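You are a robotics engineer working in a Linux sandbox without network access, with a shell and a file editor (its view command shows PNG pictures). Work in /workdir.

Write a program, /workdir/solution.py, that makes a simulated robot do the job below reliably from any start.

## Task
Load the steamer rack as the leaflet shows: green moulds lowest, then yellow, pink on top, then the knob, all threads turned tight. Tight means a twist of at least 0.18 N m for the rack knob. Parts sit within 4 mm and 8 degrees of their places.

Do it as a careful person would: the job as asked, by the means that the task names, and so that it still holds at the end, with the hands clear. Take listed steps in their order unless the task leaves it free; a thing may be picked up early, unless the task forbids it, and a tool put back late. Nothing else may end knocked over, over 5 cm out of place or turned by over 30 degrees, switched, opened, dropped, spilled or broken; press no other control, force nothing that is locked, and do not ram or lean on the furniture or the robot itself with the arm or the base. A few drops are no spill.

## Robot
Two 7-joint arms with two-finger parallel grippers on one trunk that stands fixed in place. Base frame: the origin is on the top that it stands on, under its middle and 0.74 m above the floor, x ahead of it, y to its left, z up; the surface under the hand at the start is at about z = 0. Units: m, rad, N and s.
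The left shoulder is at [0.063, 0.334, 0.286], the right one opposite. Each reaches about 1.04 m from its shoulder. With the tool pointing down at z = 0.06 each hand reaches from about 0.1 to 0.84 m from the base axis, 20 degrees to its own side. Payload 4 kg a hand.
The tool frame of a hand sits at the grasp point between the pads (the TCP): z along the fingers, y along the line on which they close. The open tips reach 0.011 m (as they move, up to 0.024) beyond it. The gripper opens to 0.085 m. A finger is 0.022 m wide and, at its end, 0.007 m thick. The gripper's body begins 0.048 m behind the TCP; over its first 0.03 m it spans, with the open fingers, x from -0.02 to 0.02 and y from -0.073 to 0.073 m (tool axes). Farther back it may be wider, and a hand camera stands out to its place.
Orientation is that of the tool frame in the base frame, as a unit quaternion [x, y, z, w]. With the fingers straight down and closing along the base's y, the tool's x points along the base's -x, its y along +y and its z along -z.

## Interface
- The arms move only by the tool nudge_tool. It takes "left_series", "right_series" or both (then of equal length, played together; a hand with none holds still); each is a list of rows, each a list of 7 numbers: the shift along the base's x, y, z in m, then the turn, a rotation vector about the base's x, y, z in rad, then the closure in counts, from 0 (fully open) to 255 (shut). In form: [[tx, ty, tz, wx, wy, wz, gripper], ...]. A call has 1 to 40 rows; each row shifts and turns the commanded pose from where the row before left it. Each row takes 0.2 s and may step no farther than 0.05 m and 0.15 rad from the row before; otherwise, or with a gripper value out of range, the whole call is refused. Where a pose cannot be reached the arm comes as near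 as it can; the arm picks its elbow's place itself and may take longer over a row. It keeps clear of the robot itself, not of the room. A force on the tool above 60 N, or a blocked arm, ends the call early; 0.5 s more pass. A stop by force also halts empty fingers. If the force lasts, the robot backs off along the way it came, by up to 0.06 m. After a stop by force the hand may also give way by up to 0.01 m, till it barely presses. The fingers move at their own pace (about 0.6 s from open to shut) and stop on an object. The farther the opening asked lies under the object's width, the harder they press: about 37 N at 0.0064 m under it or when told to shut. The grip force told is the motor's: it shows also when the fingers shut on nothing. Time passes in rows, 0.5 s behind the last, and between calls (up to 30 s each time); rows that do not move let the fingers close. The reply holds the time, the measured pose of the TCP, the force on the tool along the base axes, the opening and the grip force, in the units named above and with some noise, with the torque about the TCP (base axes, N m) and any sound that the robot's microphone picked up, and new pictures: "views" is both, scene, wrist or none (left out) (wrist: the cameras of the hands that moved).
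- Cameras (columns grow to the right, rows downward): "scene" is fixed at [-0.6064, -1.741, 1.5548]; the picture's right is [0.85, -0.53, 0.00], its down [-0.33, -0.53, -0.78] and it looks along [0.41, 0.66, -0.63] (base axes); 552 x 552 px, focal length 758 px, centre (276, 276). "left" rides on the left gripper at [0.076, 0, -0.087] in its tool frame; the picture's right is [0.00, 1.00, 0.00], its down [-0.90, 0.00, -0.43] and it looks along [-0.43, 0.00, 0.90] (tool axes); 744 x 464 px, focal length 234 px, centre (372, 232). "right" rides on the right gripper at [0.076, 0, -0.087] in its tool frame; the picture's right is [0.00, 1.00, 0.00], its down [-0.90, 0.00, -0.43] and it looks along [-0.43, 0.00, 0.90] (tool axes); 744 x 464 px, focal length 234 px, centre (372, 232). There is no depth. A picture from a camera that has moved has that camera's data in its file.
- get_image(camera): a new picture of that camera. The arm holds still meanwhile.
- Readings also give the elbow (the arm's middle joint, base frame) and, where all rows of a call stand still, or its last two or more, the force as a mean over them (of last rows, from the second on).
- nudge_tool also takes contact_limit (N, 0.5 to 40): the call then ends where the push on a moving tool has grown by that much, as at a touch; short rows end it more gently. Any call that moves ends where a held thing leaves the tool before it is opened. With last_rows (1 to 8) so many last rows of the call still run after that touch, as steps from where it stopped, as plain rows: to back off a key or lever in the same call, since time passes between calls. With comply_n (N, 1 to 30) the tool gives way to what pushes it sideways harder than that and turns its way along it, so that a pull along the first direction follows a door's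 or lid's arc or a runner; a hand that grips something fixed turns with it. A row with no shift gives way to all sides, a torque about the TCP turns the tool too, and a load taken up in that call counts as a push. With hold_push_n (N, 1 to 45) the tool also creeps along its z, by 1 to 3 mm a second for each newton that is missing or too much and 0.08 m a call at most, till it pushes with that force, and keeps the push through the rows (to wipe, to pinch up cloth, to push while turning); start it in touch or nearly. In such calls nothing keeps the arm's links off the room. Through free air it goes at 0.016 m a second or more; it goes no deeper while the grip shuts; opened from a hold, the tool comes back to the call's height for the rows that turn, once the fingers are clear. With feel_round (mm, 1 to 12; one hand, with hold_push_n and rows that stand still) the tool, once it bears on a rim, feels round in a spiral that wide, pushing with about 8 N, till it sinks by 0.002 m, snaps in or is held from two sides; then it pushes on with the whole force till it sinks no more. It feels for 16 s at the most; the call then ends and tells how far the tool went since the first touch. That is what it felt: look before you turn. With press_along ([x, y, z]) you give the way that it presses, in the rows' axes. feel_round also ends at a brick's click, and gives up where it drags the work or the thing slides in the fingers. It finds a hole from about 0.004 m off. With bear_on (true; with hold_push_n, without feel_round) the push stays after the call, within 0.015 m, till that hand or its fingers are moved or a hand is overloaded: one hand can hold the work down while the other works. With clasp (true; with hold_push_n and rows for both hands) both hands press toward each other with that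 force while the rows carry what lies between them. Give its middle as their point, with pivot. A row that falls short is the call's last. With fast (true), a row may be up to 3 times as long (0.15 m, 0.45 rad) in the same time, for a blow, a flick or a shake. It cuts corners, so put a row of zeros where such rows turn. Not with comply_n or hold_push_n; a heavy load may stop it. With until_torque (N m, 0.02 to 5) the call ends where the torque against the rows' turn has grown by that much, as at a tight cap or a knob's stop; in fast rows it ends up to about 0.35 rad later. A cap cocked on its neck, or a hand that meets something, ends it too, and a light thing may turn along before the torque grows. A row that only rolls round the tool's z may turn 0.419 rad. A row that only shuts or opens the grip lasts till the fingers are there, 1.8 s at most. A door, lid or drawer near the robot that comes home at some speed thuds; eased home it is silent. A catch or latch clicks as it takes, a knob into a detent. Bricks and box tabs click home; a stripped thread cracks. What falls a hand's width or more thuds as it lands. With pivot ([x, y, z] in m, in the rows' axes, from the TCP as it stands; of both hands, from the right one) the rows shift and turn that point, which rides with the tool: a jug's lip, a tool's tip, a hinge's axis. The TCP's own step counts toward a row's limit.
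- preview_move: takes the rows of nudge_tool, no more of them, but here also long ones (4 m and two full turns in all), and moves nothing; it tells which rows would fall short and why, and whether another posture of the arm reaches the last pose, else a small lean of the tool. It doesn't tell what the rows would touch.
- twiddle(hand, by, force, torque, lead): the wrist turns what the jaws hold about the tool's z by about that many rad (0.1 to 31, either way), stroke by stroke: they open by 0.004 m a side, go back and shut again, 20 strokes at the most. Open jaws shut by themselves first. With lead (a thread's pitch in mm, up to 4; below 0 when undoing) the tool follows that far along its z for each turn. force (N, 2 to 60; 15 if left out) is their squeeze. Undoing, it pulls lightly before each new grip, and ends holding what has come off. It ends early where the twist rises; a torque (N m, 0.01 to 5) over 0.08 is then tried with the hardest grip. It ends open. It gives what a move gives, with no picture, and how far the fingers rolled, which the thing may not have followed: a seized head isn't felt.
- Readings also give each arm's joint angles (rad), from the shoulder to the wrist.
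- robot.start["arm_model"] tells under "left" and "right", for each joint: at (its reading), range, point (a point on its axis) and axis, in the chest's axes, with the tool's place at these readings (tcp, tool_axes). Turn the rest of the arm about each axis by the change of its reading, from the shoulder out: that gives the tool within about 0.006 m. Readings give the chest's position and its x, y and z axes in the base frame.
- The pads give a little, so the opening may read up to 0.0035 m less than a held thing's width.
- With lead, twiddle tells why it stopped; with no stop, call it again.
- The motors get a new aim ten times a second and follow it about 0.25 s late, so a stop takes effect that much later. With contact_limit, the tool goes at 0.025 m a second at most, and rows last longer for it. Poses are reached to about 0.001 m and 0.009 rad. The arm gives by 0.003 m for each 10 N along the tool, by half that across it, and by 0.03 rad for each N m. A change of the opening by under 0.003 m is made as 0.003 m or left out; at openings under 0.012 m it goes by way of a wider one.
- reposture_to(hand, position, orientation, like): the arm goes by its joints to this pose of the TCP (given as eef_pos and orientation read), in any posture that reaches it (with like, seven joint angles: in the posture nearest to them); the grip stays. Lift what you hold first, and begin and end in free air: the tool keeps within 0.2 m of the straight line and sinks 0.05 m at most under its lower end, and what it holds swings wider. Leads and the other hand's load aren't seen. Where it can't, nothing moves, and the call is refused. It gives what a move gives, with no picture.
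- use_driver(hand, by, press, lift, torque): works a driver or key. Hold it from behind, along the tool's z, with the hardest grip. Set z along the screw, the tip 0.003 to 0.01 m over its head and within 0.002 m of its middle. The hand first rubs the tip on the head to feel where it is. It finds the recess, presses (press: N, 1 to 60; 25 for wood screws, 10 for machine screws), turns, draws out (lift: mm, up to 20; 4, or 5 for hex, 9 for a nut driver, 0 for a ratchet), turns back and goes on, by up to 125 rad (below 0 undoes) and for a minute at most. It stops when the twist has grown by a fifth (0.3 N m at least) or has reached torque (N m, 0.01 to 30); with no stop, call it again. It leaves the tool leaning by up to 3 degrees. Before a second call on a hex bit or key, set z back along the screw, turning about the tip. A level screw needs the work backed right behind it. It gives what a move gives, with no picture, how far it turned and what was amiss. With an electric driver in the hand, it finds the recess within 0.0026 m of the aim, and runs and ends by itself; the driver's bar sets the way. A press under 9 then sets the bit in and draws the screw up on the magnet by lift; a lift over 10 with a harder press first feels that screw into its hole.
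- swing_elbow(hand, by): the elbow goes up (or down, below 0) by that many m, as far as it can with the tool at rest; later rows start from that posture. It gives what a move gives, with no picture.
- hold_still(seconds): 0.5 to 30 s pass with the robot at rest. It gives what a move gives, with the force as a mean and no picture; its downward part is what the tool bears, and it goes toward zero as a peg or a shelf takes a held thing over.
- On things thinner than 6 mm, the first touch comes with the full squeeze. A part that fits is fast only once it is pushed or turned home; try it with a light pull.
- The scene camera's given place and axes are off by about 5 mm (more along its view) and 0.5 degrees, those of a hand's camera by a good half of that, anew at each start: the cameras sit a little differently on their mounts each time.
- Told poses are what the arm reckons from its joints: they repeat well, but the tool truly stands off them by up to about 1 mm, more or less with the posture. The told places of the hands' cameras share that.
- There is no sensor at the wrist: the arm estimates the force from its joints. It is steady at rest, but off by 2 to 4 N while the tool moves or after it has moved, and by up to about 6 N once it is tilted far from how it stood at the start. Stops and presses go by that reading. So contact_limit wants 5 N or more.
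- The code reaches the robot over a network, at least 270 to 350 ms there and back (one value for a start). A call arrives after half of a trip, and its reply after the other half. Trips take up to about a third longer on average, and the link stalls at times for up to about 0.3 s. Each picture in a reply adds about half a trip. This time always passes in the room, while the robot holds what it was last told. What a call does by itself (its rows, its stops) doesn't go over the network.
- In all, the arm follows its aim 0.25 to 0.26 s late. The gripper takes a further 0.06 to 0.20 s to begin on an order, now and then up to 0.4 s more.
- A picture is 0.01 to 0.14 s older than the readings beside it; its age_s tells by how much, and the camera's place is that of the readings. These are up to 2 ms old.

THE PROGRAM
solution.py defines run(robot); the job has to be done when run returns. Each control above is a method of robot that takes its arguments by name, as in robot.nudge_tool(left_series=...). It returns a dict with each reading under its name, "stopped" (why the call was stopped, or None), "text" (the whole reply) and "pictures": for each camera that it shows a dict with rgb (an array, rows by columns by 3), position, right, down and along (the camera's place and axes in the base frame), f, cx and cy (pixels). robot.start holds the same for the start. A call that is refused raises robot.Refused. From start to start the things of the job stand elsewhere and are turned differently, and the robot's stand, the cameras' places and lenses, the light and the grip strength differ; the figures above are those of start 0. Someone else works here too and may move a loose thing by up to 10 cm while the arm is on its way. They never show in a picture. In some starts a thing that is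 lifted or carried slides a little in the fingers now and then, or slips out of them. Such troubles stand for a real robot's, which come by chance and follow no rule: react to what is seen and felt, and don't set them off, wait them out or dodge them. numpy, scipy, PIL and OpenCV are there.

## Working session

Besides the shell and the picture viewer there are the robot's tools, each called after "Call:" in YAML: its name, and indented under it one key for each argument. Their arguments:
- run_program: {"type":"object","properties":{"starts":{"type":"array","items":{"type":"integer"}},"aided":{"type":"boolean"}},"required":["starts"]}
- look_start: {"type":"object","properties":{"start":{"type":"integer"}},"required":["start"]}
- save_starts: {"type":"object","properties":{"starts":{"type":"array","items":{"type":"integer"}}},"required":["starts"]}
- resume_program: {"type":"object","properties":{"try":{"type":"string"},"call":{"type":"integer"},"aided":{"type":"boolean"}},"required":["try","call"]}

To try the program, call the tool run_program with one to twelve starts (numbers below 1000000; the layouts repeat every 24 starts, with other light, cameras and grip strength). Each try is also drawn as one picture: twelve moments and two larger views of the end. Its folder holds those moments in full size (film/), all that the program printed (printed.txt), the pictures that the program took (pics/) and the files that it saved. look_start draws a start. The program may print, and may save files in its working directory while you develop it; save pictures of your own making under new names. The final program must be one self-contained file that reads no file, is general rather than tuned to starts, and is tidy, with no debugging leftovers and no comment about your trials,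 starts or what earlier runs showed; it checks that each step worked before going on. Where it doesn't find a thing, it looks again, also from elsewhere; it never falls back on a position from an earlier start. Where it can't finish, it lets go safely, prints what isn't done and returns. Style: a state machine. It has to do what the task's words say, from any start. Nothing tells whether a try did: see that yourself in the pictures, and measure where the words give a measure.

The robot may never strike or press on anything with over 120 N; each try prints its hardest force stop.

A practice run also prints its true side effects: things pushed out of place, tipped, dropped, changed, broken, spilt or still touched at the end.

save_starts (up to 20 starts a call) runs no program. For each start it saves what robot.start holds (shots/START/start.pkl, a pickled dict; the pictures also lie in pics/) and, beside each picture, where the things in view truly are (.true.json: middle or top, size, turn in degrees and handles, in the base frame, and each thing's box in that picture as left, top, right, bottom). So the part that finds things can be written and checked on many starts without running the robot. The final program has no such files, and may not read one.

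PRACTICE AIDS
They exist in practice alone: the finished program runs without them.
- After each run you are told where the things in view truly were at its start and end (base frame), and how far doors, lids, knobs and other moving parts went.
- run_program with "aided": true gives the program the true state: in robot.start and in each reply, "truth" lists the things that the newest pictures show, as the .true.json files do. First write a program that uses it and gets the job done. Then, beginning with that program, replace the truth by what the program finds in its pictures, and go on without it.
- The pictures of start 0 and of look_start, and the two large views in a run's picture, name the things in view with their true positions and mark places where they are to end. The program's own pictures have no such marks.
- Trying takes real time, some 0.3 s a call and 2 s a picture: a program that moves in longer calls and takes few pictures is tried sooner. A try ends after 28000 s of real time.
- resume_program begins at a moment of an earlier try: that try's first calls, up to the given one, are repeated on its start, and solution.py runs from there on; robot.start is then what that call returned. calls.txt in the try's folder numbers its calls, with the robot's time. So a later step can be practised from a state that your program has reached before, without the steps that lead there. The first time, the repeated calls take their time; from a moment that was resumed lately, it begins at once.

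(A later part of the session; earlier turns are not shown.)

```bash
cd /workdir; cat src/d_vision.py src/e_fit.py src/e_tipped.py
```

```text
# ------------------------------------------------------------------------------------ pictures

class Shot:
    """A hand camera's picture, and which of its pixels the robot itself does not hide."""

    def __init__(self, arm, picture):
        self.arm = arm
        self.origin = np.array(picture["position"])
        self.frame = Rotation.from_matrix(np.column_stack([picture[k] for k in ("right", "down", "along")])).as_matrix()
        self.focal, self.centre = picture["f"], np.array([picture["cx"], picture["cy"]]) - 0.5
        self.rgb = cv2.GaussianBlur(np.asarray(picture["rgb"], np.float32), (0, 0), 0.7)
        self.clear = np.ones(self.rgb.shape[:2], np.uint8)
        self.hide(carried(finger_balls(arm.opening), arm.position, arm.axes))
        self.hide([(x, y, z, radius) for x, y, radius, bottom, top in (arm.column, arm.other.column, *Room.MAST)
                   for z in np.arange(bottom, min(top, self.origin[2]), radius / 2)])
        self.rgb *= 170 / np.percentile(self.rgb[self.clear > 0].max(-1), 70)

    def camera(self, mount=None):
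        mount = self.arm.mount if mount is None else mount
        return self.origin + self.frame @ mount[:3], self.frame @ Rotation.from_rotvec(mount[3:]).as_matrix()

    @property
    def eye(self):
        return self.camera()[0]

    def project(self, points, mount=None):
        eye, frame = self.camera(mount)
        rays = (points - eye) @ frame
        return self.centre + self.focal * rays[..., :2] / np.maximum(rays[..., 2:], 1e-3)

    def hide(self, balls):
        around = heading(np.arange(12) * TAU / 12)
        for ball in np.asarray(balls):
            ray = ball[:3] - self.eye
            if ray @ self.frame[:, 2] > 1.5 * ball[3]:
                across = np.linalg.svd(ray[None])[2][1:]
                rim = self.project(ball[:3] + 1.1 * ball[3] * around @ across)
                cv2.fillConvexPoly(self.clear, np.int32(np.clip(np.round(rim), -5000, 5000)), 0)

    def outline(self, xy, z, radius):
        """The pixels round a level circle."""
        rim = np.column_stack([xy + radius * heading(np.arange(36) * TAU / 36), np.full(36, z)])
        return np.int32(np.clip(np.round(self.project(rim)), -5000, 5000))

    def hide_part(self, part):
        """Leaves out what a part covers; one can still look through a plate's holes."""
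        cover, radius = np.zeros_like(self.clear), RADIUS[part.kind]
        if part.kind == "plate":
            cv2.fillConvexPoly(cover, self.outline(part.xy, part.base + SHEET, radius), 1)
            for hole in holes(part):
                cv2.fillConvexPoly(cover, self.outline(hole, part.base + SHEET, HOLE_RADIUS), 0)
        else:
            ends = np.vstack([self.outline(part.xy, z, radius) for z in (part.base, part.top)])
            cv2.fillConvexPoly(cover, cv2.convexHull(ends), 1)
        self.clear[cv2.dilate(cover, np.ones((3, 3), np.uint8)) > 0] = 0

    def read(self, pixels):
        """Colours at a 2-D array of pixel places, and whether they are in sight."""
        pixels = np.float32(np.clip(pixels, -5000, 5000))
        return (cv2.remap(self.rgb, pixels, None, cv2.INTER_LINEAR, borderMode=cv2.BORDER_REPLICATE),
                cv2.remap(self.clear, pixels, None, cv2.INTER_NEAREST) > 0)

    def colours(self, xy, z, radii):
        """The colours on level circles, by radius and by 36 bearings; NaN where hidden."""
        points = xy + np.multiply.outer(radii, heading(np.arange(36) * TAU / 36))
        rgb, seen = self.read(self.project(np.dstack([points, np.full(points.shape[:2], z)])))
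        return np.where(seen[..., None], rgb, np.nan)


# -------------------------------------------------------------------------------- finding parts

ROUND_EDGES = {"plate": (0.007, (0.075,)), "foot": (0.0075, (0.069,)), "mould": (0.037, (0.025,)),
               "knob": (0.04, (0.0175,)), "spacer": (0.027, (0.011, 0.0056))}    # height and radii
WIDEST_VIEW = 1.15                                   # tangent of the angle from straight down


def slopes(image):
    return np.stack([cv2.Sobel(image, cv2.CV_32F, *order) / 8 for order in ((1, 0), (0, 1))], -1)


def square(half):
    return np.dstack(np.meshgrid(*[np.arange(-half, half + 1)] * 2))


class EdgeMap:
    """A picture's edges as they lie on a level plane, in a square round a place."""

    def __init__(self, shot, middle, z, reach):
        self.pixel = (shot.eye[2] - z) / shot.focal
        self.grid = middle + self.pixel * square(round(reach / self.pixel))
        self.rgb, seen = shot.read(shot.project(np.dstack([self.grid, np.full(self.grid.shape[:2], z)])))
        self.seen = np.float32(cv2.erode(np.uint8(seen), np.ones((3, 3), np.uint8)))
        dx, dy = np.moveaxis(slopes(self.rgb), -1, 0)
        xx, yy, xy = (np.einsum("ijk,ijk->ij", a, b) for a, b in ((dx, dx), (dy, dy), (dx, dy)))
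        self.straight, self.slanting = np.array([xx - yy, 2 * xy]) * self.seen / (xx + yy + 40)

    def match(self, weight, across):
        """For each place, how much shows there of an outline, given by its weight and the way across it."""
        weight = weight / weight.sum()
        score = (cv2.filter2D(self.straight, -1, weight * np.cos(2 * bearing(across)))
                 + cv2.filter2D(self.slanting, -1, weight * np.sin(2 * bearing(across))))
        return score / np.maximum(cv2.filter2D(self.seen, -1, weight, borderType=cv2.BORDER_CONSTANT), 0.75)


def roundness(shot, z, radii):
    """A map of how much of these level circles shows as an edge, for each place of their middle."""
    edges = EdgeMap(shot, shot.eye[:2], z, WIDEST_VIEW * (shot.eye[2] - z))
    offsets = square(int(max(radii) / edges.pixel) + 5)
    rings = [np.exp(-0.5 * ((length(offsets) - radius / edges.pixel) / 0.9) ** 2) for radius in radii]
    return edges.grid, edges.match(sum(ring / ring.sum() for ring in rings), offsets)


def colour_name(rgb, share=0.7):
    """The name of the colour that this share of the samples has, if there is one."""
    rgb = rgb[np.isfinite(rgb).all(-1)]
    if len(rgb) < 30:
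        return ""
    hue, saturation, _ = cv2.cvtColor(np.float32(rgb[None]), cv2.COLOR_RGB2HSV)[0].T
    even = (saturation > 0.1) & (np.abs(saturation - np.median(saturation)) < 0.08)
    for name, middle, spread in (("green", 110, 40), ("yellow", 47, 22), ("pink", 330, 54)):
        if np.mean(even & (np.abs(wrap(hue - middle, 360)) < spread)) > share:
            return name
    return ""


def hole_pattern(shot, xy, z):
    """How plainly three dark holes show round this place, and the bearing of one of them."""
    grey = shot.colours(xy, z, (0.036, 0.046, 0.056)).mean(-1)
    if np.isfinite(grey).mean() < 0.5:
        return 0.0, 0.0
    wave = np.nanmean((np.nanmean(grey) - grey) * np.exp(3j * np.arange(36) * TAU / 36))
    return abs(wave) / np.nanmean(grey), np.angle(wave) / 3


def identify(shot, kind, xy):
    """The part, if what lies inside a round edge at this place looks like one of its kind."""
    z = ROUND_EDGES[kind][0]
    if kind == "mould":
        colour = colour_name(shot.colours(xy, z, (0.005, 0.011, 0.017)))
        return Part(kind, xy, TRAY_FLOOR, colour=colour) if colour else None
    if kind == "knob":
        fits = colour_name(shot.colours(xy, z, (0.004, 0.009, 0.014))) == "pink"
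        return Part(kind, xy, TRAY_FLOOR / 2) if fits else None
    if kind == "spacer":
        bore, top = shot.colours(xy, z, (0.002, 0.0083)).mean(-1)
        return Part(kind, xy, TRAY_FLOOR / 2) if np.mean(top > 1.1 * bore.mean()) > 0.8 else None
    strength, yaw = hole_pattern(shot, xy, z)
    if kind == "plate":
        return Part(kind, xy, TRAY_FLOOR, yaw) if strength > 0.2 else None
    return Part(kind, xy) if strength < 0.15 else None


def detect(shot, least):
    """The parts on the table that a picture seems to show, each with its score, best first."""
    found = []
    for kind, (z, radii) in ROUND_EDGES.items():         # a part covers those of the kinds after it
        grid, score = roundness(shot, z, radii)
        peaks = (score > least) & (score >= cv2.dilate(score, np.ones((15, 15), np.uint8)))
        for value, xy in sorted(zip(score[peaks], grid[peaks]), key=lambda peak: -peak[0]):
            covered = any(length(xy - part.xy) < RADIUS[part.kind] + RADIUS[kind] / 2
                          and known > min(value - 0.15, 0.55) for known, part in found)
            part = None if covered else identify(shot, kind, xy)
            if part:
                found.append((value, part))
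    return sorted(found, key=lambda entry: -entry[0])


# ------------------------------------------------------------------------------ measuring parts

def circle(radius, z, count, brighter=0, at=(0.0, 0.0), far_only=False):
    """Rows for the points of a level circle: place, outward direction, brighter side, far_only.

    `brighter` is 1 for outside, -1 for inside and 0 if unknown.  A circle that is `far_only`
    shows as an edge only where it faces away from the camera."""
    outward = heading(np.arange(count) * TAU / count)
    return np.column_stack([at + radius * outward, np.tile(z, count), outward,
                            np.tile((0, brighter, far_only), (count, 1))])


RIMS = {"plate": circle(RADIUS["plate"], SHEET, 120, -1), "foot": circle(0.069, 0.0075, 120)}


def plate_circles(filled=()):
    """Rows for a plate's rim, vents and holes; in place of a hole that is filled, the mould's rim shows."""
    rows = [RIMS["plate"][::2]]
    for number, angle in enumerate(np.arange(3) * TAU / 3):
        hole = HOLE_OFFSET * heading(angle)
        rows.append(circle(0.025, MOULD_SEAT, 24, 0, hole) if number in filled else circle(HOLE_RADIUS, SHEET, 24, 1, hole))
        rows += [circle(VENT_RADIUS, SHEET, 6, 1, out * heading(angle + TAU / 6 + by)) for out, by in VENTS]
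    return np.vstack(rows)


CIRCLES = {"plate": plate_circles(), "foot": RIMS["foot"], "mould": circle(0.025, 0.034, 60),
           "knob": np.vstack([circle(0.0161, 0.04, 60), circle(0.018, 0.038, 48, far_only=True)]),
           "spacer": np.vstack([circle(0.011, 0.0255, 36), circle(0.0056, 0.025, 24)])}
DOWN_THE_BORE = np.vstack([circle(0.011, 0.0255, 24), circle(BORE_RADIUS, 0, 48, -1)])
KNOB_FACE = circle(0.0161, 0.04, 60, -1)             # it is lighter than the fluted edge round it
SIDEWAYS = circle(1, 0, 6)[:, :3]


def placed(rows, state):
    """The points of these rows and their outward directions, for a state (x, y, base, yaw)."""
    spin = turn(2, state[3]).T
    return rows[:, :3] @ spin + state[:3], rows[:, 3:6] @ spin


def find_edges(shot, rows, state, window):
    """Looks across each point of a part's circles for the strongest edge within `window` pixels.

    Gives the rows that have one, its pixel, the way across it, and how many rows were in sight."""
    points, outward = placed(rows, state)
    pixels = shot.project(points)
    along = shot.project(points + 1e-4 * np.cross(UP, outward)) - pixels
    across = along[:, ::-1] * (-1, 1) / (length(along)[:, None] + 1e-12)
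    steps = np.arange(-window - 1, window + 1.01, 0.5)
    rgb, seen = shot.read(pixels[:, None] + steps[:, None] * across[:, None])
    slope = rgb[:, 2:] - rgb[:, :-2]
    strength = np.where(rows[:, 6:7] == 0, length(slope) / math.sqrt(3), rows[:, 6:7] * slope.mean(-1))
    best = (strength[:, 1:-1] * (1 - 0.5 * (steps[2:-2] / window) ** 2)).argmax(1) + 1
    before, peak, after = (strength[np.arange(len(rows)), best + k] for k in (-1, 0, 1))
    offset = steps[best + 1] + 0.25 * (before - after) / np.minimum(before - 2 * peak + after, -1e-6)
    rays = points - shot.eye
    in_sight = (seen.all(1) & (length(rays[:, :2]) < -WIDEST_VIEW * rays[:, 2])
                & ((rows[:, 7] == 0) | ((rays * outward).sum(1) > 0)))
    good = in_sight & (peak > 4) & (peak >= np.maximum(before, after))
    return rows[good], (pixels + offset[:, None] * across)[good], across[good], in_sight.sum()


def fit(shots, parts, windows=(5, 3, 2), height=False, mount=False, circles=CIRCLES):
    """Moves the parts to where their circles match the edges in the pictures.

    With `height` their heights are fitted too, and with `mount` the camera's place on the hand.
    Gives for each part the share of its points in sight that lie on an edge."""
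    arm = shots[0].arm
    free = np.array([1, 1, height, 1])
    for window in windows:
        states = np.array([(*part.xy, part.base, part.yaw) for part in parts])
        edges = [(shot, k, *find_edges(shot, circles[part.kind], states[k], window))
                 for shot in shots for k, part in enumerate(parts)]
        edges = [entry for entry in edges if entry[-1] > 10]

        def misses(change):
            moved = states + change[6:].reshape(-1, 4) * free
            camera = arm.mount + change[:6] if mount else None
            return [((shot.project(placed(rows, moved[k])[0], camera) - pixels) * across).sum(1)
                    for shot, k, rows, pixels, across, _ in edges]

        stiffness = np.r_[np.full(6, 30), np.ravel([(10, 10, 100, 1 if part.kind == "plate" else 1e5) for part in parts])]
        change = least_squares(lambda x: np.concatenate(misses(x) + [x * stiffness]), np.zeros(len(stiffness)),
                               loss="soft_l1", f_scale=window / 8, x_scale=1e-3, max_nfev=8).x
        left_over = misses(change)
        for part, state in zip(parts, states + change[6:].reshape(-1, 4) * free):
            part.xy, part.base, part.yaw = state[:2], state[2], state[3]
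        if mount:
            arm.mount = arm.mount + change[:6]
    matched, in_sight = np.zeros((2, len(parts)))
    for (_, k, *_, count), miss in zip(edges, left_over):
        matched[k] += np.sum(np.abs(miss) < 1.2)
        in_sight[k] += count
    return matched / np.maximum(in_sight, 24)


def best_fit(shot, part, rows, shifts, windows, height=False):
    """A fit from several first guesses, for circles that have others close beside them."""
    guesses = [replace(part, xy=part.xy + shift[:2], base=part.base + shift[2]) for shift in (np.zeros(3), *shifts)]
    matches = [fit([shot], [guess], windows, height, circles={part.kind: rows})[0] for guess in guesses]
    best = guesses[np.argmax(matches)]
    part.xy, part.base = best.xy, best.base
    return max(matches)


def contrast(shot, rows, state):
    """How unlike it is outside a part's circles and inside, and how well the brighter side fits; up to 2."""
    points, outward = placed(rows, state)
    rgb, seen = shot.read(shot.project(points[:, None] + np.array([[-0.002], [0.002]]) * outward[:, None]))
    step, seen = rgb[:, 1] - rgb[:, 0], seen.all(1)
    brighter = np.where(rows[:, 6] == 0, length(step) / 2, rows[:, 6] * step.mean(1))
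    return np.sum((np.tanh(length(step) / 50) + np.tanh(brighter / 30))[seen]) / max(seen.sum(), 20)


def measure(shot, part, height=False, filled=(), spin=TAU / 6):
    """Moves a part to where it is seen, close to its known place, and gives how well it matches there.

    A plate may have some of its holes filled, and may have turned by as much as `spin`."""
    if part.kind != "plate":
        return fit([shot], [part], (9, 5, 3, 2), height)[0]
    rows = plate_circles(filled)
    fit([shot], [part], (7, 5, 3, 2), height, circles=RIMS)
    part.yaw += max(np.arange(-spin, spin, 0.025),
                    key=lambda by: contrast(shot, rows, (*part.xy, part.base, part.yaw + by)) - 0.02 * abs(by))
    return fit([shot], [part], (3, 2), height, circles={"plate": rows})[0]


def measure_below(shot, part):
    """The same for a part below the camera, and its height too; of a knob it is the top face that counts."""
    if part.kind in ("plate", "mould"):
        return measure(shot, part, height=True)
    fit([shot], [part], (9, 5))
    if part.kind == "knob":
        return best_fit(shot, part, KNOB_FACE, 0.0012 * SIDEWAYS, (3, 2, 2), height=True)
    return best_fit(shot, part, CIRCLES["spacer"], 0.003 * SIDEWAYS, (4, 3, 2), height=True)


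def measure_held(shot, part):
    """The same for a part in the fingers, which may have slid down; of a spacer it is the bore's lower end that counts."""
    if part.kind == "spacer":
        return best_fit(shot, part, DOWN_THE_BORE, 0.0025 * SIDEWAYS, (4, 3, 2))
    if part.kind == "knob":
        return best_fit(shot, part, CIRCLES["knob"], np.outer((-0.002, -0.004, -0.006, -0.008), UP), (4, 3, 2), height=True)
    return measure(shot, part, height=part.kind == "plate")


def confirmed(shot, part):
    """Whether a part that seems to be on the table also shows the finer edges of its kind."""
    return fit([shot], [part])[0] >= 0.5 or (part.kind == "knob" and measure_below(shot, replace(part)) > 0.65)


def sight_disc(shot, disc, filled, astray):
    """The foot, or a plate with these holes filled, as it is seen at its known height; or None.

    Unless it may have gone astray, it is sought only close to its known place."""
    rim, seen = RIMS[disc.kind][0], replace(disc)
    if astray:
        grid, score = roundness(shot, disc.base + rim[2], rim[:1])
        score[length(grid - disc.xy) > STRAYING] = 0
        seen.xy = grid[np.unravel_index(score.argmax(), score.shape)]
    match = measure(shot, seen, filled=filled, spin=math.pi if astray else TAU / 6)
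    return seen if match > 0.38 and (disc.kind == "plate" or identify(shot, "foot", seen.xy)) else None


def sight_rod(shot, xy):
    """The middle of the rod's tip near a place: an even disc, dark or bright, in a ring of another shade."""
    steps = np.arange(-0.003, 0.003, 0.0001)
    places = np.dstack(np.meshgrid(xy[0] + steps, xy[1] + steps, ROD_TOP)).reshape(-1, 1, 3)
    around = np.column_stack([heading(np.arange(24) * TAU / 24), np.zeros(24)])
    core, disc, ring = (shot.read(shot.project(places + radius * around))[0] for radius in (0.0015, 0.0028, 0.0044))
    score = (np.tanh(length(ring - disc) / 25) - np.tanh(length(disc - core) / 25)).mean(1)
    return places[(score - (length(places[:, 0, :2] - xy) / 0.008) ** 2).argmax(), 0, :2]


# ------------------------------------------------------------------------ parts that have fallen

PROFILE = {"mould": ((0.0157, -0.0265), (0.0178, -0.0245), (0.0225, -0.0075), (0.0256, -0.0075), (0.0256, 0.0075)),
           "knob": ((0.0117, -0.032), (0.0117, -0.013), (0.019, -0.0085), (0.019, 0.006), (0.016, 0.008)),
           "spacer": ((0.011, -0.013), (0.011, 0.013))}      # radius and height of its circles, from where it is widest
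ON_ITS_SIDE = {"mould": np.radians([90, 62]), "knob": np.radians([90, 70]), "spacer": np.radians([90])}
TILE = 0.05                                          # within a square this wide a part keeps its outline


def attitudes(part):
    """The part in all the ways in which it can come to rest at its place."""
    standing = [(0.0, 0.0)] + [(math.pi, 0.0)] * (part.kind != "spacer")
    return [replace(part, tip=tip, yaw=yaw) for tip, yaw in (*standing, *product(ON_ITS_SIDE[part.kind], AZIMUTHS))]


def drawing(part, eye, z, pixel):
    """The part as it shows from the eye on a level plane, with the end that faces the eye in a second shade."""
    frame, around = turn(2, part.yaw) @ turn(1, part.tip), heading(np.arange(24) * TAU / 24)
    rings = np.array([np.c_[radius * around, np.full(24, height)] for radius, height in PROFILE[part.kind]]) @ frame.T
    rays = rings + (*part.xy, part.base - rings[..., 2].min()) - eye
    points = (eye[:2] + rays[..., :2] * (z - eye[2]) / rays[..., 2:] - part.xy) / pixel
    half = int(np.abs(points).max()) + 4
    canvas, points = np.zeros((8 * half + 4,) * 2, np.uint8), np.int32(4 * (points + half + 0.5))
    for ends in zip(points, points[1:]):
        cv2.fillConvexPoly(canvas, cv2.convexHull(np.vstack(ends)), 200)
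    for end, outward in ((0, -frame[:, 2]), (-1, frame[:, 2])):
        if rays[end, 0] @ outward < -0.3 * length(rays[end, 0]):
            cv2.fillConvexPoly(canvas, points[end], 100)
    return cv2.GaussianBlur(cv2.resize(np.float32(canvas) / 200, (2 * half + 1,) * 2, interpolation=cv2.INTER_AREA), (0, 0), 0.6)


def attitude_matches(shot, part):
    """How well a part matches in each attitude within half a tile of its place, and the part as it would lie there."""
    z = RADIUS[part.kind]
    edges, scores, guesses = EdgeMap(shot, part.xy, z, TILE / 2 + 2 * z + 0.01), [], attitudes(part)
    close = np.abs(edges.grid - part.xy).max(-1) <= TILE / 2 + edges.pixel
    if not edges.seen[close].any():
        return np.zeros(len(guesses)), guesses
    for guess in guesses:
        shape = drawing(guess, shot.eye, z, edges.pixel)
        score = edges.match(length(slopes(shape)), slopes(shape)) * close
        spot = np.unravel_index(score.argmax(), score.shape)
        rgb = cv2.getRectSubPix(edges.rgb, shape.shape, (float(spot[1]), float(spot[0])))
        inside, outside = rgb[shape > 0.45], rgb[(shape > 0) & (shape < 0.1)]
        shade_fits = (np.median(inside) > 1.15 * np.median(outside) if part.kind == "spacer"
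                      else colour_name(inside, share=0.5) == (part.colour or "pink"))
        scores.append(score[spot] + 0.05 * (not guess.tip) - 0.15 * (not shade_fits))
        guess.xy = edges.grid[spot]
    return np.array(scores), guesses


def sight_fallen(shot, part):
    """The match of a part that may lie anyhow, and the part as it lies.

    Seen along its axis, a lying part looks like a standing one, so earlier views have a say too."""
    scores, guesses = attitude_matches(shot, part)
    earlier = (attitude_matches(view, part)[0] for view in part.views[-3:])
    best = np.argmax(scores + sum(others for others in earlier if others.max() > 0.6))
    return scores[best], replace(guesses[best], views=[*part.views, shot])


def find_fallen(shot, name):
    """The part of this name, however it lies, if it is seen anywhere below the camera; or None."""
    *colour, kind = name.split()
    places = TILE * square(6).reshape(-1, 2)
    places = shot.eye[:2] + places[length(places) < 0.85 * shot.eye[2]]
    score, part = max((sight_fallen(shot, Part(kind, xy, TRAY_FLOOR / 2, colour="".join(colour))) for xy in places),
                      key=lambda entry: entry[0])
    return part if score > 0.6 else None
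```

```bash
cd /workdir; cat src/f_plan.py; cat dev/e17.py; cat dev/off.py; cat dev/t_cockv.py
```

```text
# ---------------------------------------------------------------------------- planning a transfer

WIDTH = {"mould": 0.052, "plate": 0.0235, "spacer": 0.022, "knob": 0.037}        # where it is gripped
GRIP_DEPTH = {"mould": 0.011, "plate": 0.0145, "spacer": 0.011, "knob": 0.015}    # finger tips below its top
PLAY = 0.016                                         # the fingers open by this much more than the width
ANY_TILT = np.radians([10, 20, 30, 40, 50])
THREADING_TILT = np.radians([38])                    # the camera then looks down the bore, at the rod
RACK_TILTS = {"mould": ANY_TILT, "plate": THREADING_TILT, "spacer": THREADING_TILT, "knob": np.zeros(1)}
TIPPING_TILTS = np.radians([-30, -20, -10, 0]), np.radians([60])       # to turn a part over: at the pick, at the place
HAND_MARGIN = 0.003
STROKE = 2.2                                         # how far the hand rolls at a time to turn the knob
LIFT = 0.07                                          # a carried part then clears all loose ones
OVER_ROD = ROD_TOP + 0.025


def posts_of(parts):
    """Upright cylinders (x, y, radius, bottom, top) that cover these parts."""
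    posts = []
    for part in parts:
        if part.kind == "foot":
            posts.append((*part.xy, ROD_RADIUS, 0, ROD_TOP))
        elif part.kind == "plate":
            posts += [(*part.xy, HUB_RADIUS, 0, part.top), (*part.xy, RADIUS["plate"], -1, part.base - 0.005)]
        else:
            posts.append((*part.xy, RADIUS[part.kind] + 0.008 * part.lying, 0, part.top))
    return posts


def holes(plate):
    return plate.xy + HOLE_OFFSET * heading(plate.yaw + np.arange(3) * TAU / 3)


def seated_mould(plate, xy, colour):
    return Part("mould", xy, plate.base + MOULD_SEAT - HEIGHT["mould"], colour=colour)


def grip_pose(part, azimuth, tilt):
    """The pose in which the pads bear on this part where it is widest."""
    azimuth, tilt = np.broadcast_arrays(azimuth, tilt)
    reach, depth, sine, cosine = finger_reach(WIDTH[part.kind]), GRIP_DEPTH[part.kind], np.sin(tilt), np.cos(tilt)
    widest = np.interp(part.tip, (0, math.pi / 2, math.pi), (HEIGHT[part.kind], RADIUS[part.kind], depth))
    back = reach * sine - np.minimum(2 / 3 * depth * sine / cosine, PAD_HALF_WIDTH * cosine)
    z = part.base + max(widest - depth, TRAY_FLOOR) + reach * cosine + PAD_HALF_WIDTH * np.abs(sine)
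    return np.concatenate([part.xy + back[..., None] * heading(azimuth), np.stack([z, azimuth, tilt], -1)], -1)


def grips(part, azimuths, tilts):
    return grip_pose(part, *np.meshgrid(azimuths, tilts)).reshape(-1, 5)


def sighting_pose(xy, pose):
    """This pose, moved sideways till the camera is straight above a place."""
    return np.r_[xy - (tool_axes(pose) @ CAMERA)[:2], pose[2:]]


def look_pose(part, grip):
    """Where the hand stops to look at a part before it takes it in this grip."""
    if part.racked:
        return way_out(part, grip)
    return raised(grip, 0.08) if part.tip else sighting_pose(part.xy, raised(grip, 0.05))


def way_out(goal, place):
    """The pose above a place in which the finger tips are clear again."""
    return raised(place, max((OVER_ROD if goal.racked else 0) - goal.top + GRIP_DEPTH[goal.kind], 0.06))


def covering_balls(part):
    if part.kind == "plate":
        balls = np.column_stack([0.066 * heading(np.arange(16) * TAU / 16), np.tile((0.01, 0.014), (16, 1))])
    else:
        balls = np.array([(0, 0, (part.top - part.base) / 2, math.hypot(RADIUS[part.kind], HEIGHT[part.kind] / 2))])
    return balls + (*part.xy, part.base, 0)


def load_balls(part, grip):
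    """Balls in the tool frame that cover the part when it is held in this grip."""
    balls = covering_balls(part)
    balls[:, :3] = (balls[:, :3] - grip[:3]) @ tool_axes(grip)
    return balls


@dataclass
class Transfer:
    """How one arm takes a part to its goal.  The poses are those of the hand."""
    arm: Arm
    part: Part
    goal: Part
    pick: np.ndarray
    carry: np.ndarray                                # from above the pick to above the place
    place: np.ndarray

    @property
    def threaded(self):
        """Whether the part goes over the rod."""
        return self.goal.racked and self.goal.kind != "mould"

    @property
    def screwed(self):
        return self.goal.racked and self.goal.kind == "knob"

    def taking(self):
        """The leg from the look at the part till it is lifted."""
        look = look_pose(self.part, self.pick)
        return resample([look, raised(self.pick, look[2] - self.pick[2]), self.pick, self.carry[0]], 0.035, 0.15)

    def placing(self):
        """The leg from above the place till the hand is clear again."""
        hover, place = self.carry[-1], self.place
        corners = [hover, place]
        if self.screwed:
            corners = [hover, sighting_pose(self.goal.xy, hover), hover, place, turned(place, -STROKE), place]
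        return resample(corners + [way_out(self.goal, place)], 0.035, 0.2)

    def legs(self):
        return [self.taking(), *legs_of(self.carry), self.placing()]


def carry_paths(arm, part, goal, pick, place, posts):
    """Paths with room for hand and part from above the pick to above the place, the lowest first."""
    lift = max(LIFT, part.top + 0.027)
    low = OVER_ROD if goal.racked and goal.kind != "mould" else max(lift, goal.top + 0.027)
    load = [load_balls(part, pick)]
    for top, ramp in ((low, 4 / 9), (max(low, OVER_ROD), 1 / 3), (max(low, OVER_ROD), 0)):
        for course in COURSES:
            path = arm.path(raised(pick, lift - part.base), raised(place, top - goal.base),
                            top + pick[2] - part.base, ramp, course)
            if (arm.hand_gap(resample(path, 0.012, 0.1), WIDTH[part.kind], posts, load).min() >= 2 * HAND_MARGIN
                    and arm.standing_ease(resample(path, 0.04, 0.2), posts).min() >= 0):
                yield path


def grip_ease(arm, part, poses, posts):
    """How freely hand and arm can come down to each of these grips of a part."""
    descent = poses + np.linspace(0, 0.09, 7)[:, None, None] * (0, 0, 1, 0, 0)
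    gap = np.minimum(arm.hand_gap(descent, WIDTH[part.kind] + PLAY, posts).min(0),
                     arm.hand_gap(poses, WIDTH[part.kind], posts))
    ease = (gap - HAND_MARGIN) / 0.008 + 2 * arm.boldness
    roomy = ease >= 0
    if roomy.any():
        ease[roomy] = np.minimum(ease[roomy], arm.standing_ease(poses[roomy], posts))
    return ease


def mishaps(arm, poses):
    """How often a grip much like each of these has not worked."""
    return sum((length(poses[:, :3] - grip[:3]) < 0.02) & (np.abs(wrap(poses[:, 3] - grip[3])) < 0.5) for grip in arm.shunned)


def grip_pairs(arm, part, goal, posts):
    """Pairs of a pick and a place that each have room, with a first guess at their cost."""
    tipping = part.tip != goal.tip
    period = TAU / 3 if part.kind == "plate" else TAU if part.lying and not tipping else 0      # 0: it may be spun at will
    tilts = TIPPING_TILTS if tipping else [RACK_TILTS[part.kind] if goal.racked else ANY_TILT] * 2
    ends = [math.pi] if tipping and part.kind != "spacer" else [0, math.pi]     # the wrist is to go towards its top
    azimuths = part.yaw + np.array(ends) if part.lying else AZIMUTHS
    picks = grips(part, azimuths, tilts[0])
    places = grips(goal, azimuths + goal.yaw - part.yaw if period else AZIMUTHS, tilts[1])
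    pick_ease, place_ease = grip_ease(arm, part, picks, posts), grip_ease(arm, goal, places, posts)
    looks = np.array([look_pose(part, pick) for pick in picks])
    pick_ease = np.minimum(pick_ease, arm.standing_ease(looks, posts))
    pick_ease[arm.hand_gap(looks, WIDTH[part.kind] + PLAY, posts) < ARM_MARGIN] = -1
    pick_cost, place_cost = strain(pick_ease) + mishaps(arm, picks), strain(place_ease) + mishaps(arm, places)
    swing = arm.bearing_change(part.xy, goal.xy)
    pairs = []
    for i in np.flatnonzero(pick_ease >= 0):
        wound = wrap(arm.q[6] + arm.winding(picks[i, 3] - arm.pose[3] - arm.bearing_change(arm.pose, part.xy)))
        for j in np.flatnonzero((place_ease >= 0) & (tipping | (places[:, 4] == picks[i, 4]))):
            twist = wrap(places[j, 3] - picks[i, 3] - swing)
            if period and abs(wrap(part.yaw + swing + twist - goal.yaw, period)) > 0.01:
                continue
            askew = abs(abs(part.tip - goal.tip) - places[j, 4] + picks[i, 4])
            for extra in (twist, twist - math.copysign(TAU, twist)):
                roll = wound + arm.winding(extra)
                rolls = [wound, roll] + [roll + arm.winding(-STROKE)] * (goal.kind == "knob" and goal.racked)
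                cost = 0.05 * abs(extra) + 0.3 * picks[i, 4] + askew + pick_cost[i] + place_cost[j]
                guess = cost + 0.05 * abs(wound - arm.q[6]) + 0.4 * max(np.abs(rolls).max() - 2.3, 0)
                place = np.r_[places[j, :3], picks[i, 3] + swing + extra, places[j, 4]]
                pairs.append((guess, cost, (i, (goal, j)), goal, picks[i], place))
    return pairs


def transfer_aims(arm, part, goals, posts, patience):
    """Aims from which this arm can take the part to one of the goals, the likeliest first.

    Grips that have been tried become less likely; `patience` is the number of tries."""
    pairs, tried = [pair for goal in goals for pair in grip_pairs(arm, part, goal, posts)], Counter()
    for _ in range(min(patience, len(pairs))):
        index = min(range(len(pairs)), key=lambda k: pairs[k][0] + 0.06 * sum(tried[end] for end in pairs[k][2]))
        _, cost, ends, goal, pick, place = pairs.pop(index)
        tried.update(ends)
        for carry in islice(carry_paths(arm, part, goal, pick, place, posts), 2):
            transfer = Transfer(arm, part, goal, pick, carry, place)
            aim = arm.aim_at(look_pose(part, pick), transfer.legs(), cost, posts, transfer)
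            if aim:
                yield aim
                break


def handiest_yaw(arm, foot, posts):
    """The turn of the plates in which this arm gets at all holes best; as drawn, if that will do."""
    def merit(yaw):
        plate = Part("plate", foot.xy, COLLAR_TOP, yaw)
        moulds = [seated_mould(plate, xy, "") for xy in holes(plate)]
        return min(AMPLE, *(grip_ease(arm, mould, grips(mould, AZIMUTHS, ANY_TILT), posts).max()
                            for mould in moulds)) - 0.3 * abs(yaw)
    return max(np.radians([0, 20, -20, 40, -40, 60]), key=merit)


rng = np.random.default_rng()
def truth(job):
    T = job.robot.get_image(camera=job.transfer.arm.side)["truth"]; _N[1] += 1; z = job.top_plate.base + .01
    near = [t for t in T if "centre" in t and length(np.array(t["centre"][:2]) - job.foot.xy) < .085 and -.014 < t["centre"][2] - z < .012]
    return next((t for t in near if t["name"].endswith("plate")), None), [t for t in near if t["name"].endswith("mould")]
_done = set()
def cock(job):
    move = job.transfer; arm, goal = move.arm, move.goal; az, tilt = arm.pose[3:]; xy = goal.xy; a0 = bearing(xy - job.foot.xy)
    arm.set_opening(.068); pl, ms = truth(job); off = job.foot.xy - pl["centre"][:2]
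    for k in range(6):
        m = min(ms, key=lambda m: length(xy - m["centre"][:2])); xy = np.array(m["centre"][:2]) + off; spin = wrap(bearing(xy - job.foot.xy) - a0); a = az + .7 * spin
        if max(t["tilt"] for t in ms) >= 6 or abs(spin) > .6: break
        p = grip_pose(replace(goal, xy=xy, base=goal.base + .002), a, tilt); arm.move(raised(p, arm.pose[2] - p[2])); arm.move(p); arm.grip(.052, .004)
        th = math.radians(rng.choice([9, 11, 13, 15, 18, 22, 32])); lean = th if tilt < .45 else -th
        up = .026 * math.sin(th) + rng.uniform(-.0025, 0); s = rng.uniform(.001, .004) * (th < .5)
        pivot = np.r_[xy, goal.base + .017]; R = turn(2, a) @ turn(1, lean) @ turn(2, -a)
        q = np.r_[pivot + R @ (p[:3] - pivot) + (*(-np.sign(lean) * s * heading(a)), up), a, tilt + lean]
        arm.move(raised(p, .03), raised(q, .03)); stop = arm.glide(q, contact_limit=6); arm.set_opening(.068)
        arm.move(raised(arm.pose, .04), way_out(goal, p)); pl, ms = truth(job)
        L(f"COCK th {math.degrees(lean):.0f} up {up*1e3:.1f} s {s*1e3:.1f}", [t["tilt"] for t in ms])
    if pl: job.top_plate.yaw += 0
    move.arm.aim = arm.aim
    job.hold = None; job.rack.append(goal); arm.move(way_out(goal, grip_pose(goal, *arm.pose[3:])))
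    return job.check
_seat = Job.seat
def seat(job):
    nxt = _seat(job); n = len(job.rack)
    if n % 5 == 3 and job.transfer.goal.racked and n not in _done:
        _done.add(n); return cock(job)
    return nxt
Job.seat = seat
def inspect(job):
    arm, plate = job.transfer.arm, job.top_plate; job.tier_in_doubt = False; job.make_way(arm.other)
    B = list(plate.yaw + np.arange(3) * TAU / 3)
    for k in range(2):
        try: arm.stand_beside(np.r_[plate.xy, plate.top], B, job.posts())
        except Trouble as e: print("beside", e); break
        shot = arm.shot(); job.sight_rack(shot); b = bearing(shot.eye[:2] - plate.xy); B.remove(min(B, key=lambda x: abs(wrap(x - b))))
    T = _pk.load(open(f"s{_N[0]:03d}.pkl", "rb"))["truth"]; z = plate.base + .01
    ms = [t for t in T if t["name"].endswith("mould") and length(np.array(t["centre"][:2]) - job.foot.xy) < .085 and -.014 < t["centre"][2] - z < .012]
    print("tier", [t["tilt"] for t in ms]); job.rack_in_doubt = False
    worst = max(ms, key=lambda t: t["tilt"])
    if worst["tilt"] >= 4:
        job.askew = min(job.rack[-3:], key=lambda m: length(m.xy - worst["centre"][:2])); return job.take_out
    return job.choose
Job.inspect = inspect; _wrap("inspect")
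"""offline helpers: load the sources, make arms from saved readings"""
import glob, pickle, sys, os, json, time
for f in sorted(glob.glob('/workdir/src/*.py')): exec(compile(open(f).read(), f, 'exec'))
np.set_printoptions(precision=3, suppress=True, linewidth=220)
class FakeRobot:
    class Refused(Exception): pass
    def __init__(s, n): s.start = pickle.load(open(f'/workdir/shots/{n%24}/start.pkl', 'rb'))
def make_arms(n):
    robot = FakeRobot(n); room = Room(); readings = dict(robot.start)
    arms = {s: Arm(robot, s, readings, room) for s in ("left", "right")}
    arms["left"].other, arms["right"].other = arms["right"], arms["left"]
    return arms, readings, room
KINDS = {'foot':'foot','plate':'plate','mould':'mould','spacer':'spacer','knob':'knob'}
def truth_parts(truth):
    out = []
    for t in truth:
        k = t['name'].split()[-1]
        if k in KINDS:
            c = t['centre']; col = t['name'].split()[0] if k == 'mould' else ''
            out.append(Part(k, np.array(c[:2]), round(c[2] - HEIGHT[k] / 2, 4), math.radians(t['yaw'] + 90), col))
    return out
def merge(parts):
    out = []
    for p in parts:
        if not any(p.kind == o.kind and length(p.xy - o.xy) < 0.01 for o in out): out.append(p)
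    return out
def load_survey(d):
    n = int(d.rstrip('/').split('start')[-1]); arms, readings, room = make_arms(n)
    shots = []; truth = []
    for v in pickle.load(open(d + '/survey.pkl', 'rb')):
        readings.update(v['readings']); s = Shot(arms[v['side']], v['picture']); s.i = v['i']; s.raw = v['picture']['rgb']; shots.append(s); truth += truth_parts(v['truth'] or [])
    return arms, shots, merge(truth)
def load_shot(d, n):
    k = int(d.rstrip('/').split('start')[-1]); arms, readings, room = make_arms(k)
    v = pickle.load(open(f'{d}/s{n:03d}.pkl', 'rb')); readings.update(v['readings']); arm = arms[v['side']]; arm.mount = v['mount']
    v['rack'] = [Part(*a) for a in v['rack']]; v['loose'] = [Part(*a) for a in v['loose']]
    return Shot(arm, v['picture']), v
exec(open('/workdir/dev/off.py').read())
ims=[]; seen=set()
for d,n,pl,ms in pickle.load(open('/tmp/cockset.pkl','rb')):
    for m in ms:
        if m['tilt']>=5:
            key=(d,m['tilt'],round(m['centre'][0],3),round(m['centre'][1],3))
            if key in seen: continue
            seen.add(key)
            shot,v=load_shot(d,n)
            p=shot.project(np.array(m['centre'])+(0,0,.017)); im=np.asarray(v['picture']['rgb'])[...,::-1]
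            c=cv2.getRectSubPix(im,(110,110),(float(p[0]),float(p[1]))); c=cv2.resize(c,None,fx=2.4,fy=2.4,interpolation=cv2.INTER_CUBIC)
            cv2.putText(c,f"{d.split('/')[-1]}/{n} t{m['tilt']} n{len(ms)} d{(shot.eye[2]-m['centre'][2]-.017):.2f}",(3,14),0,.4,(255,255,0)); ims.append(c)
print(len(ims))
ims=ims[:30]
while len(ims)%6: ims.append(ims[0]*0)
cv2.imwrite('/workdir/pics/z.png',np.vstack([np.hstack(ims[i:i+6]) for i in range(0,len(ims),6)]))
```

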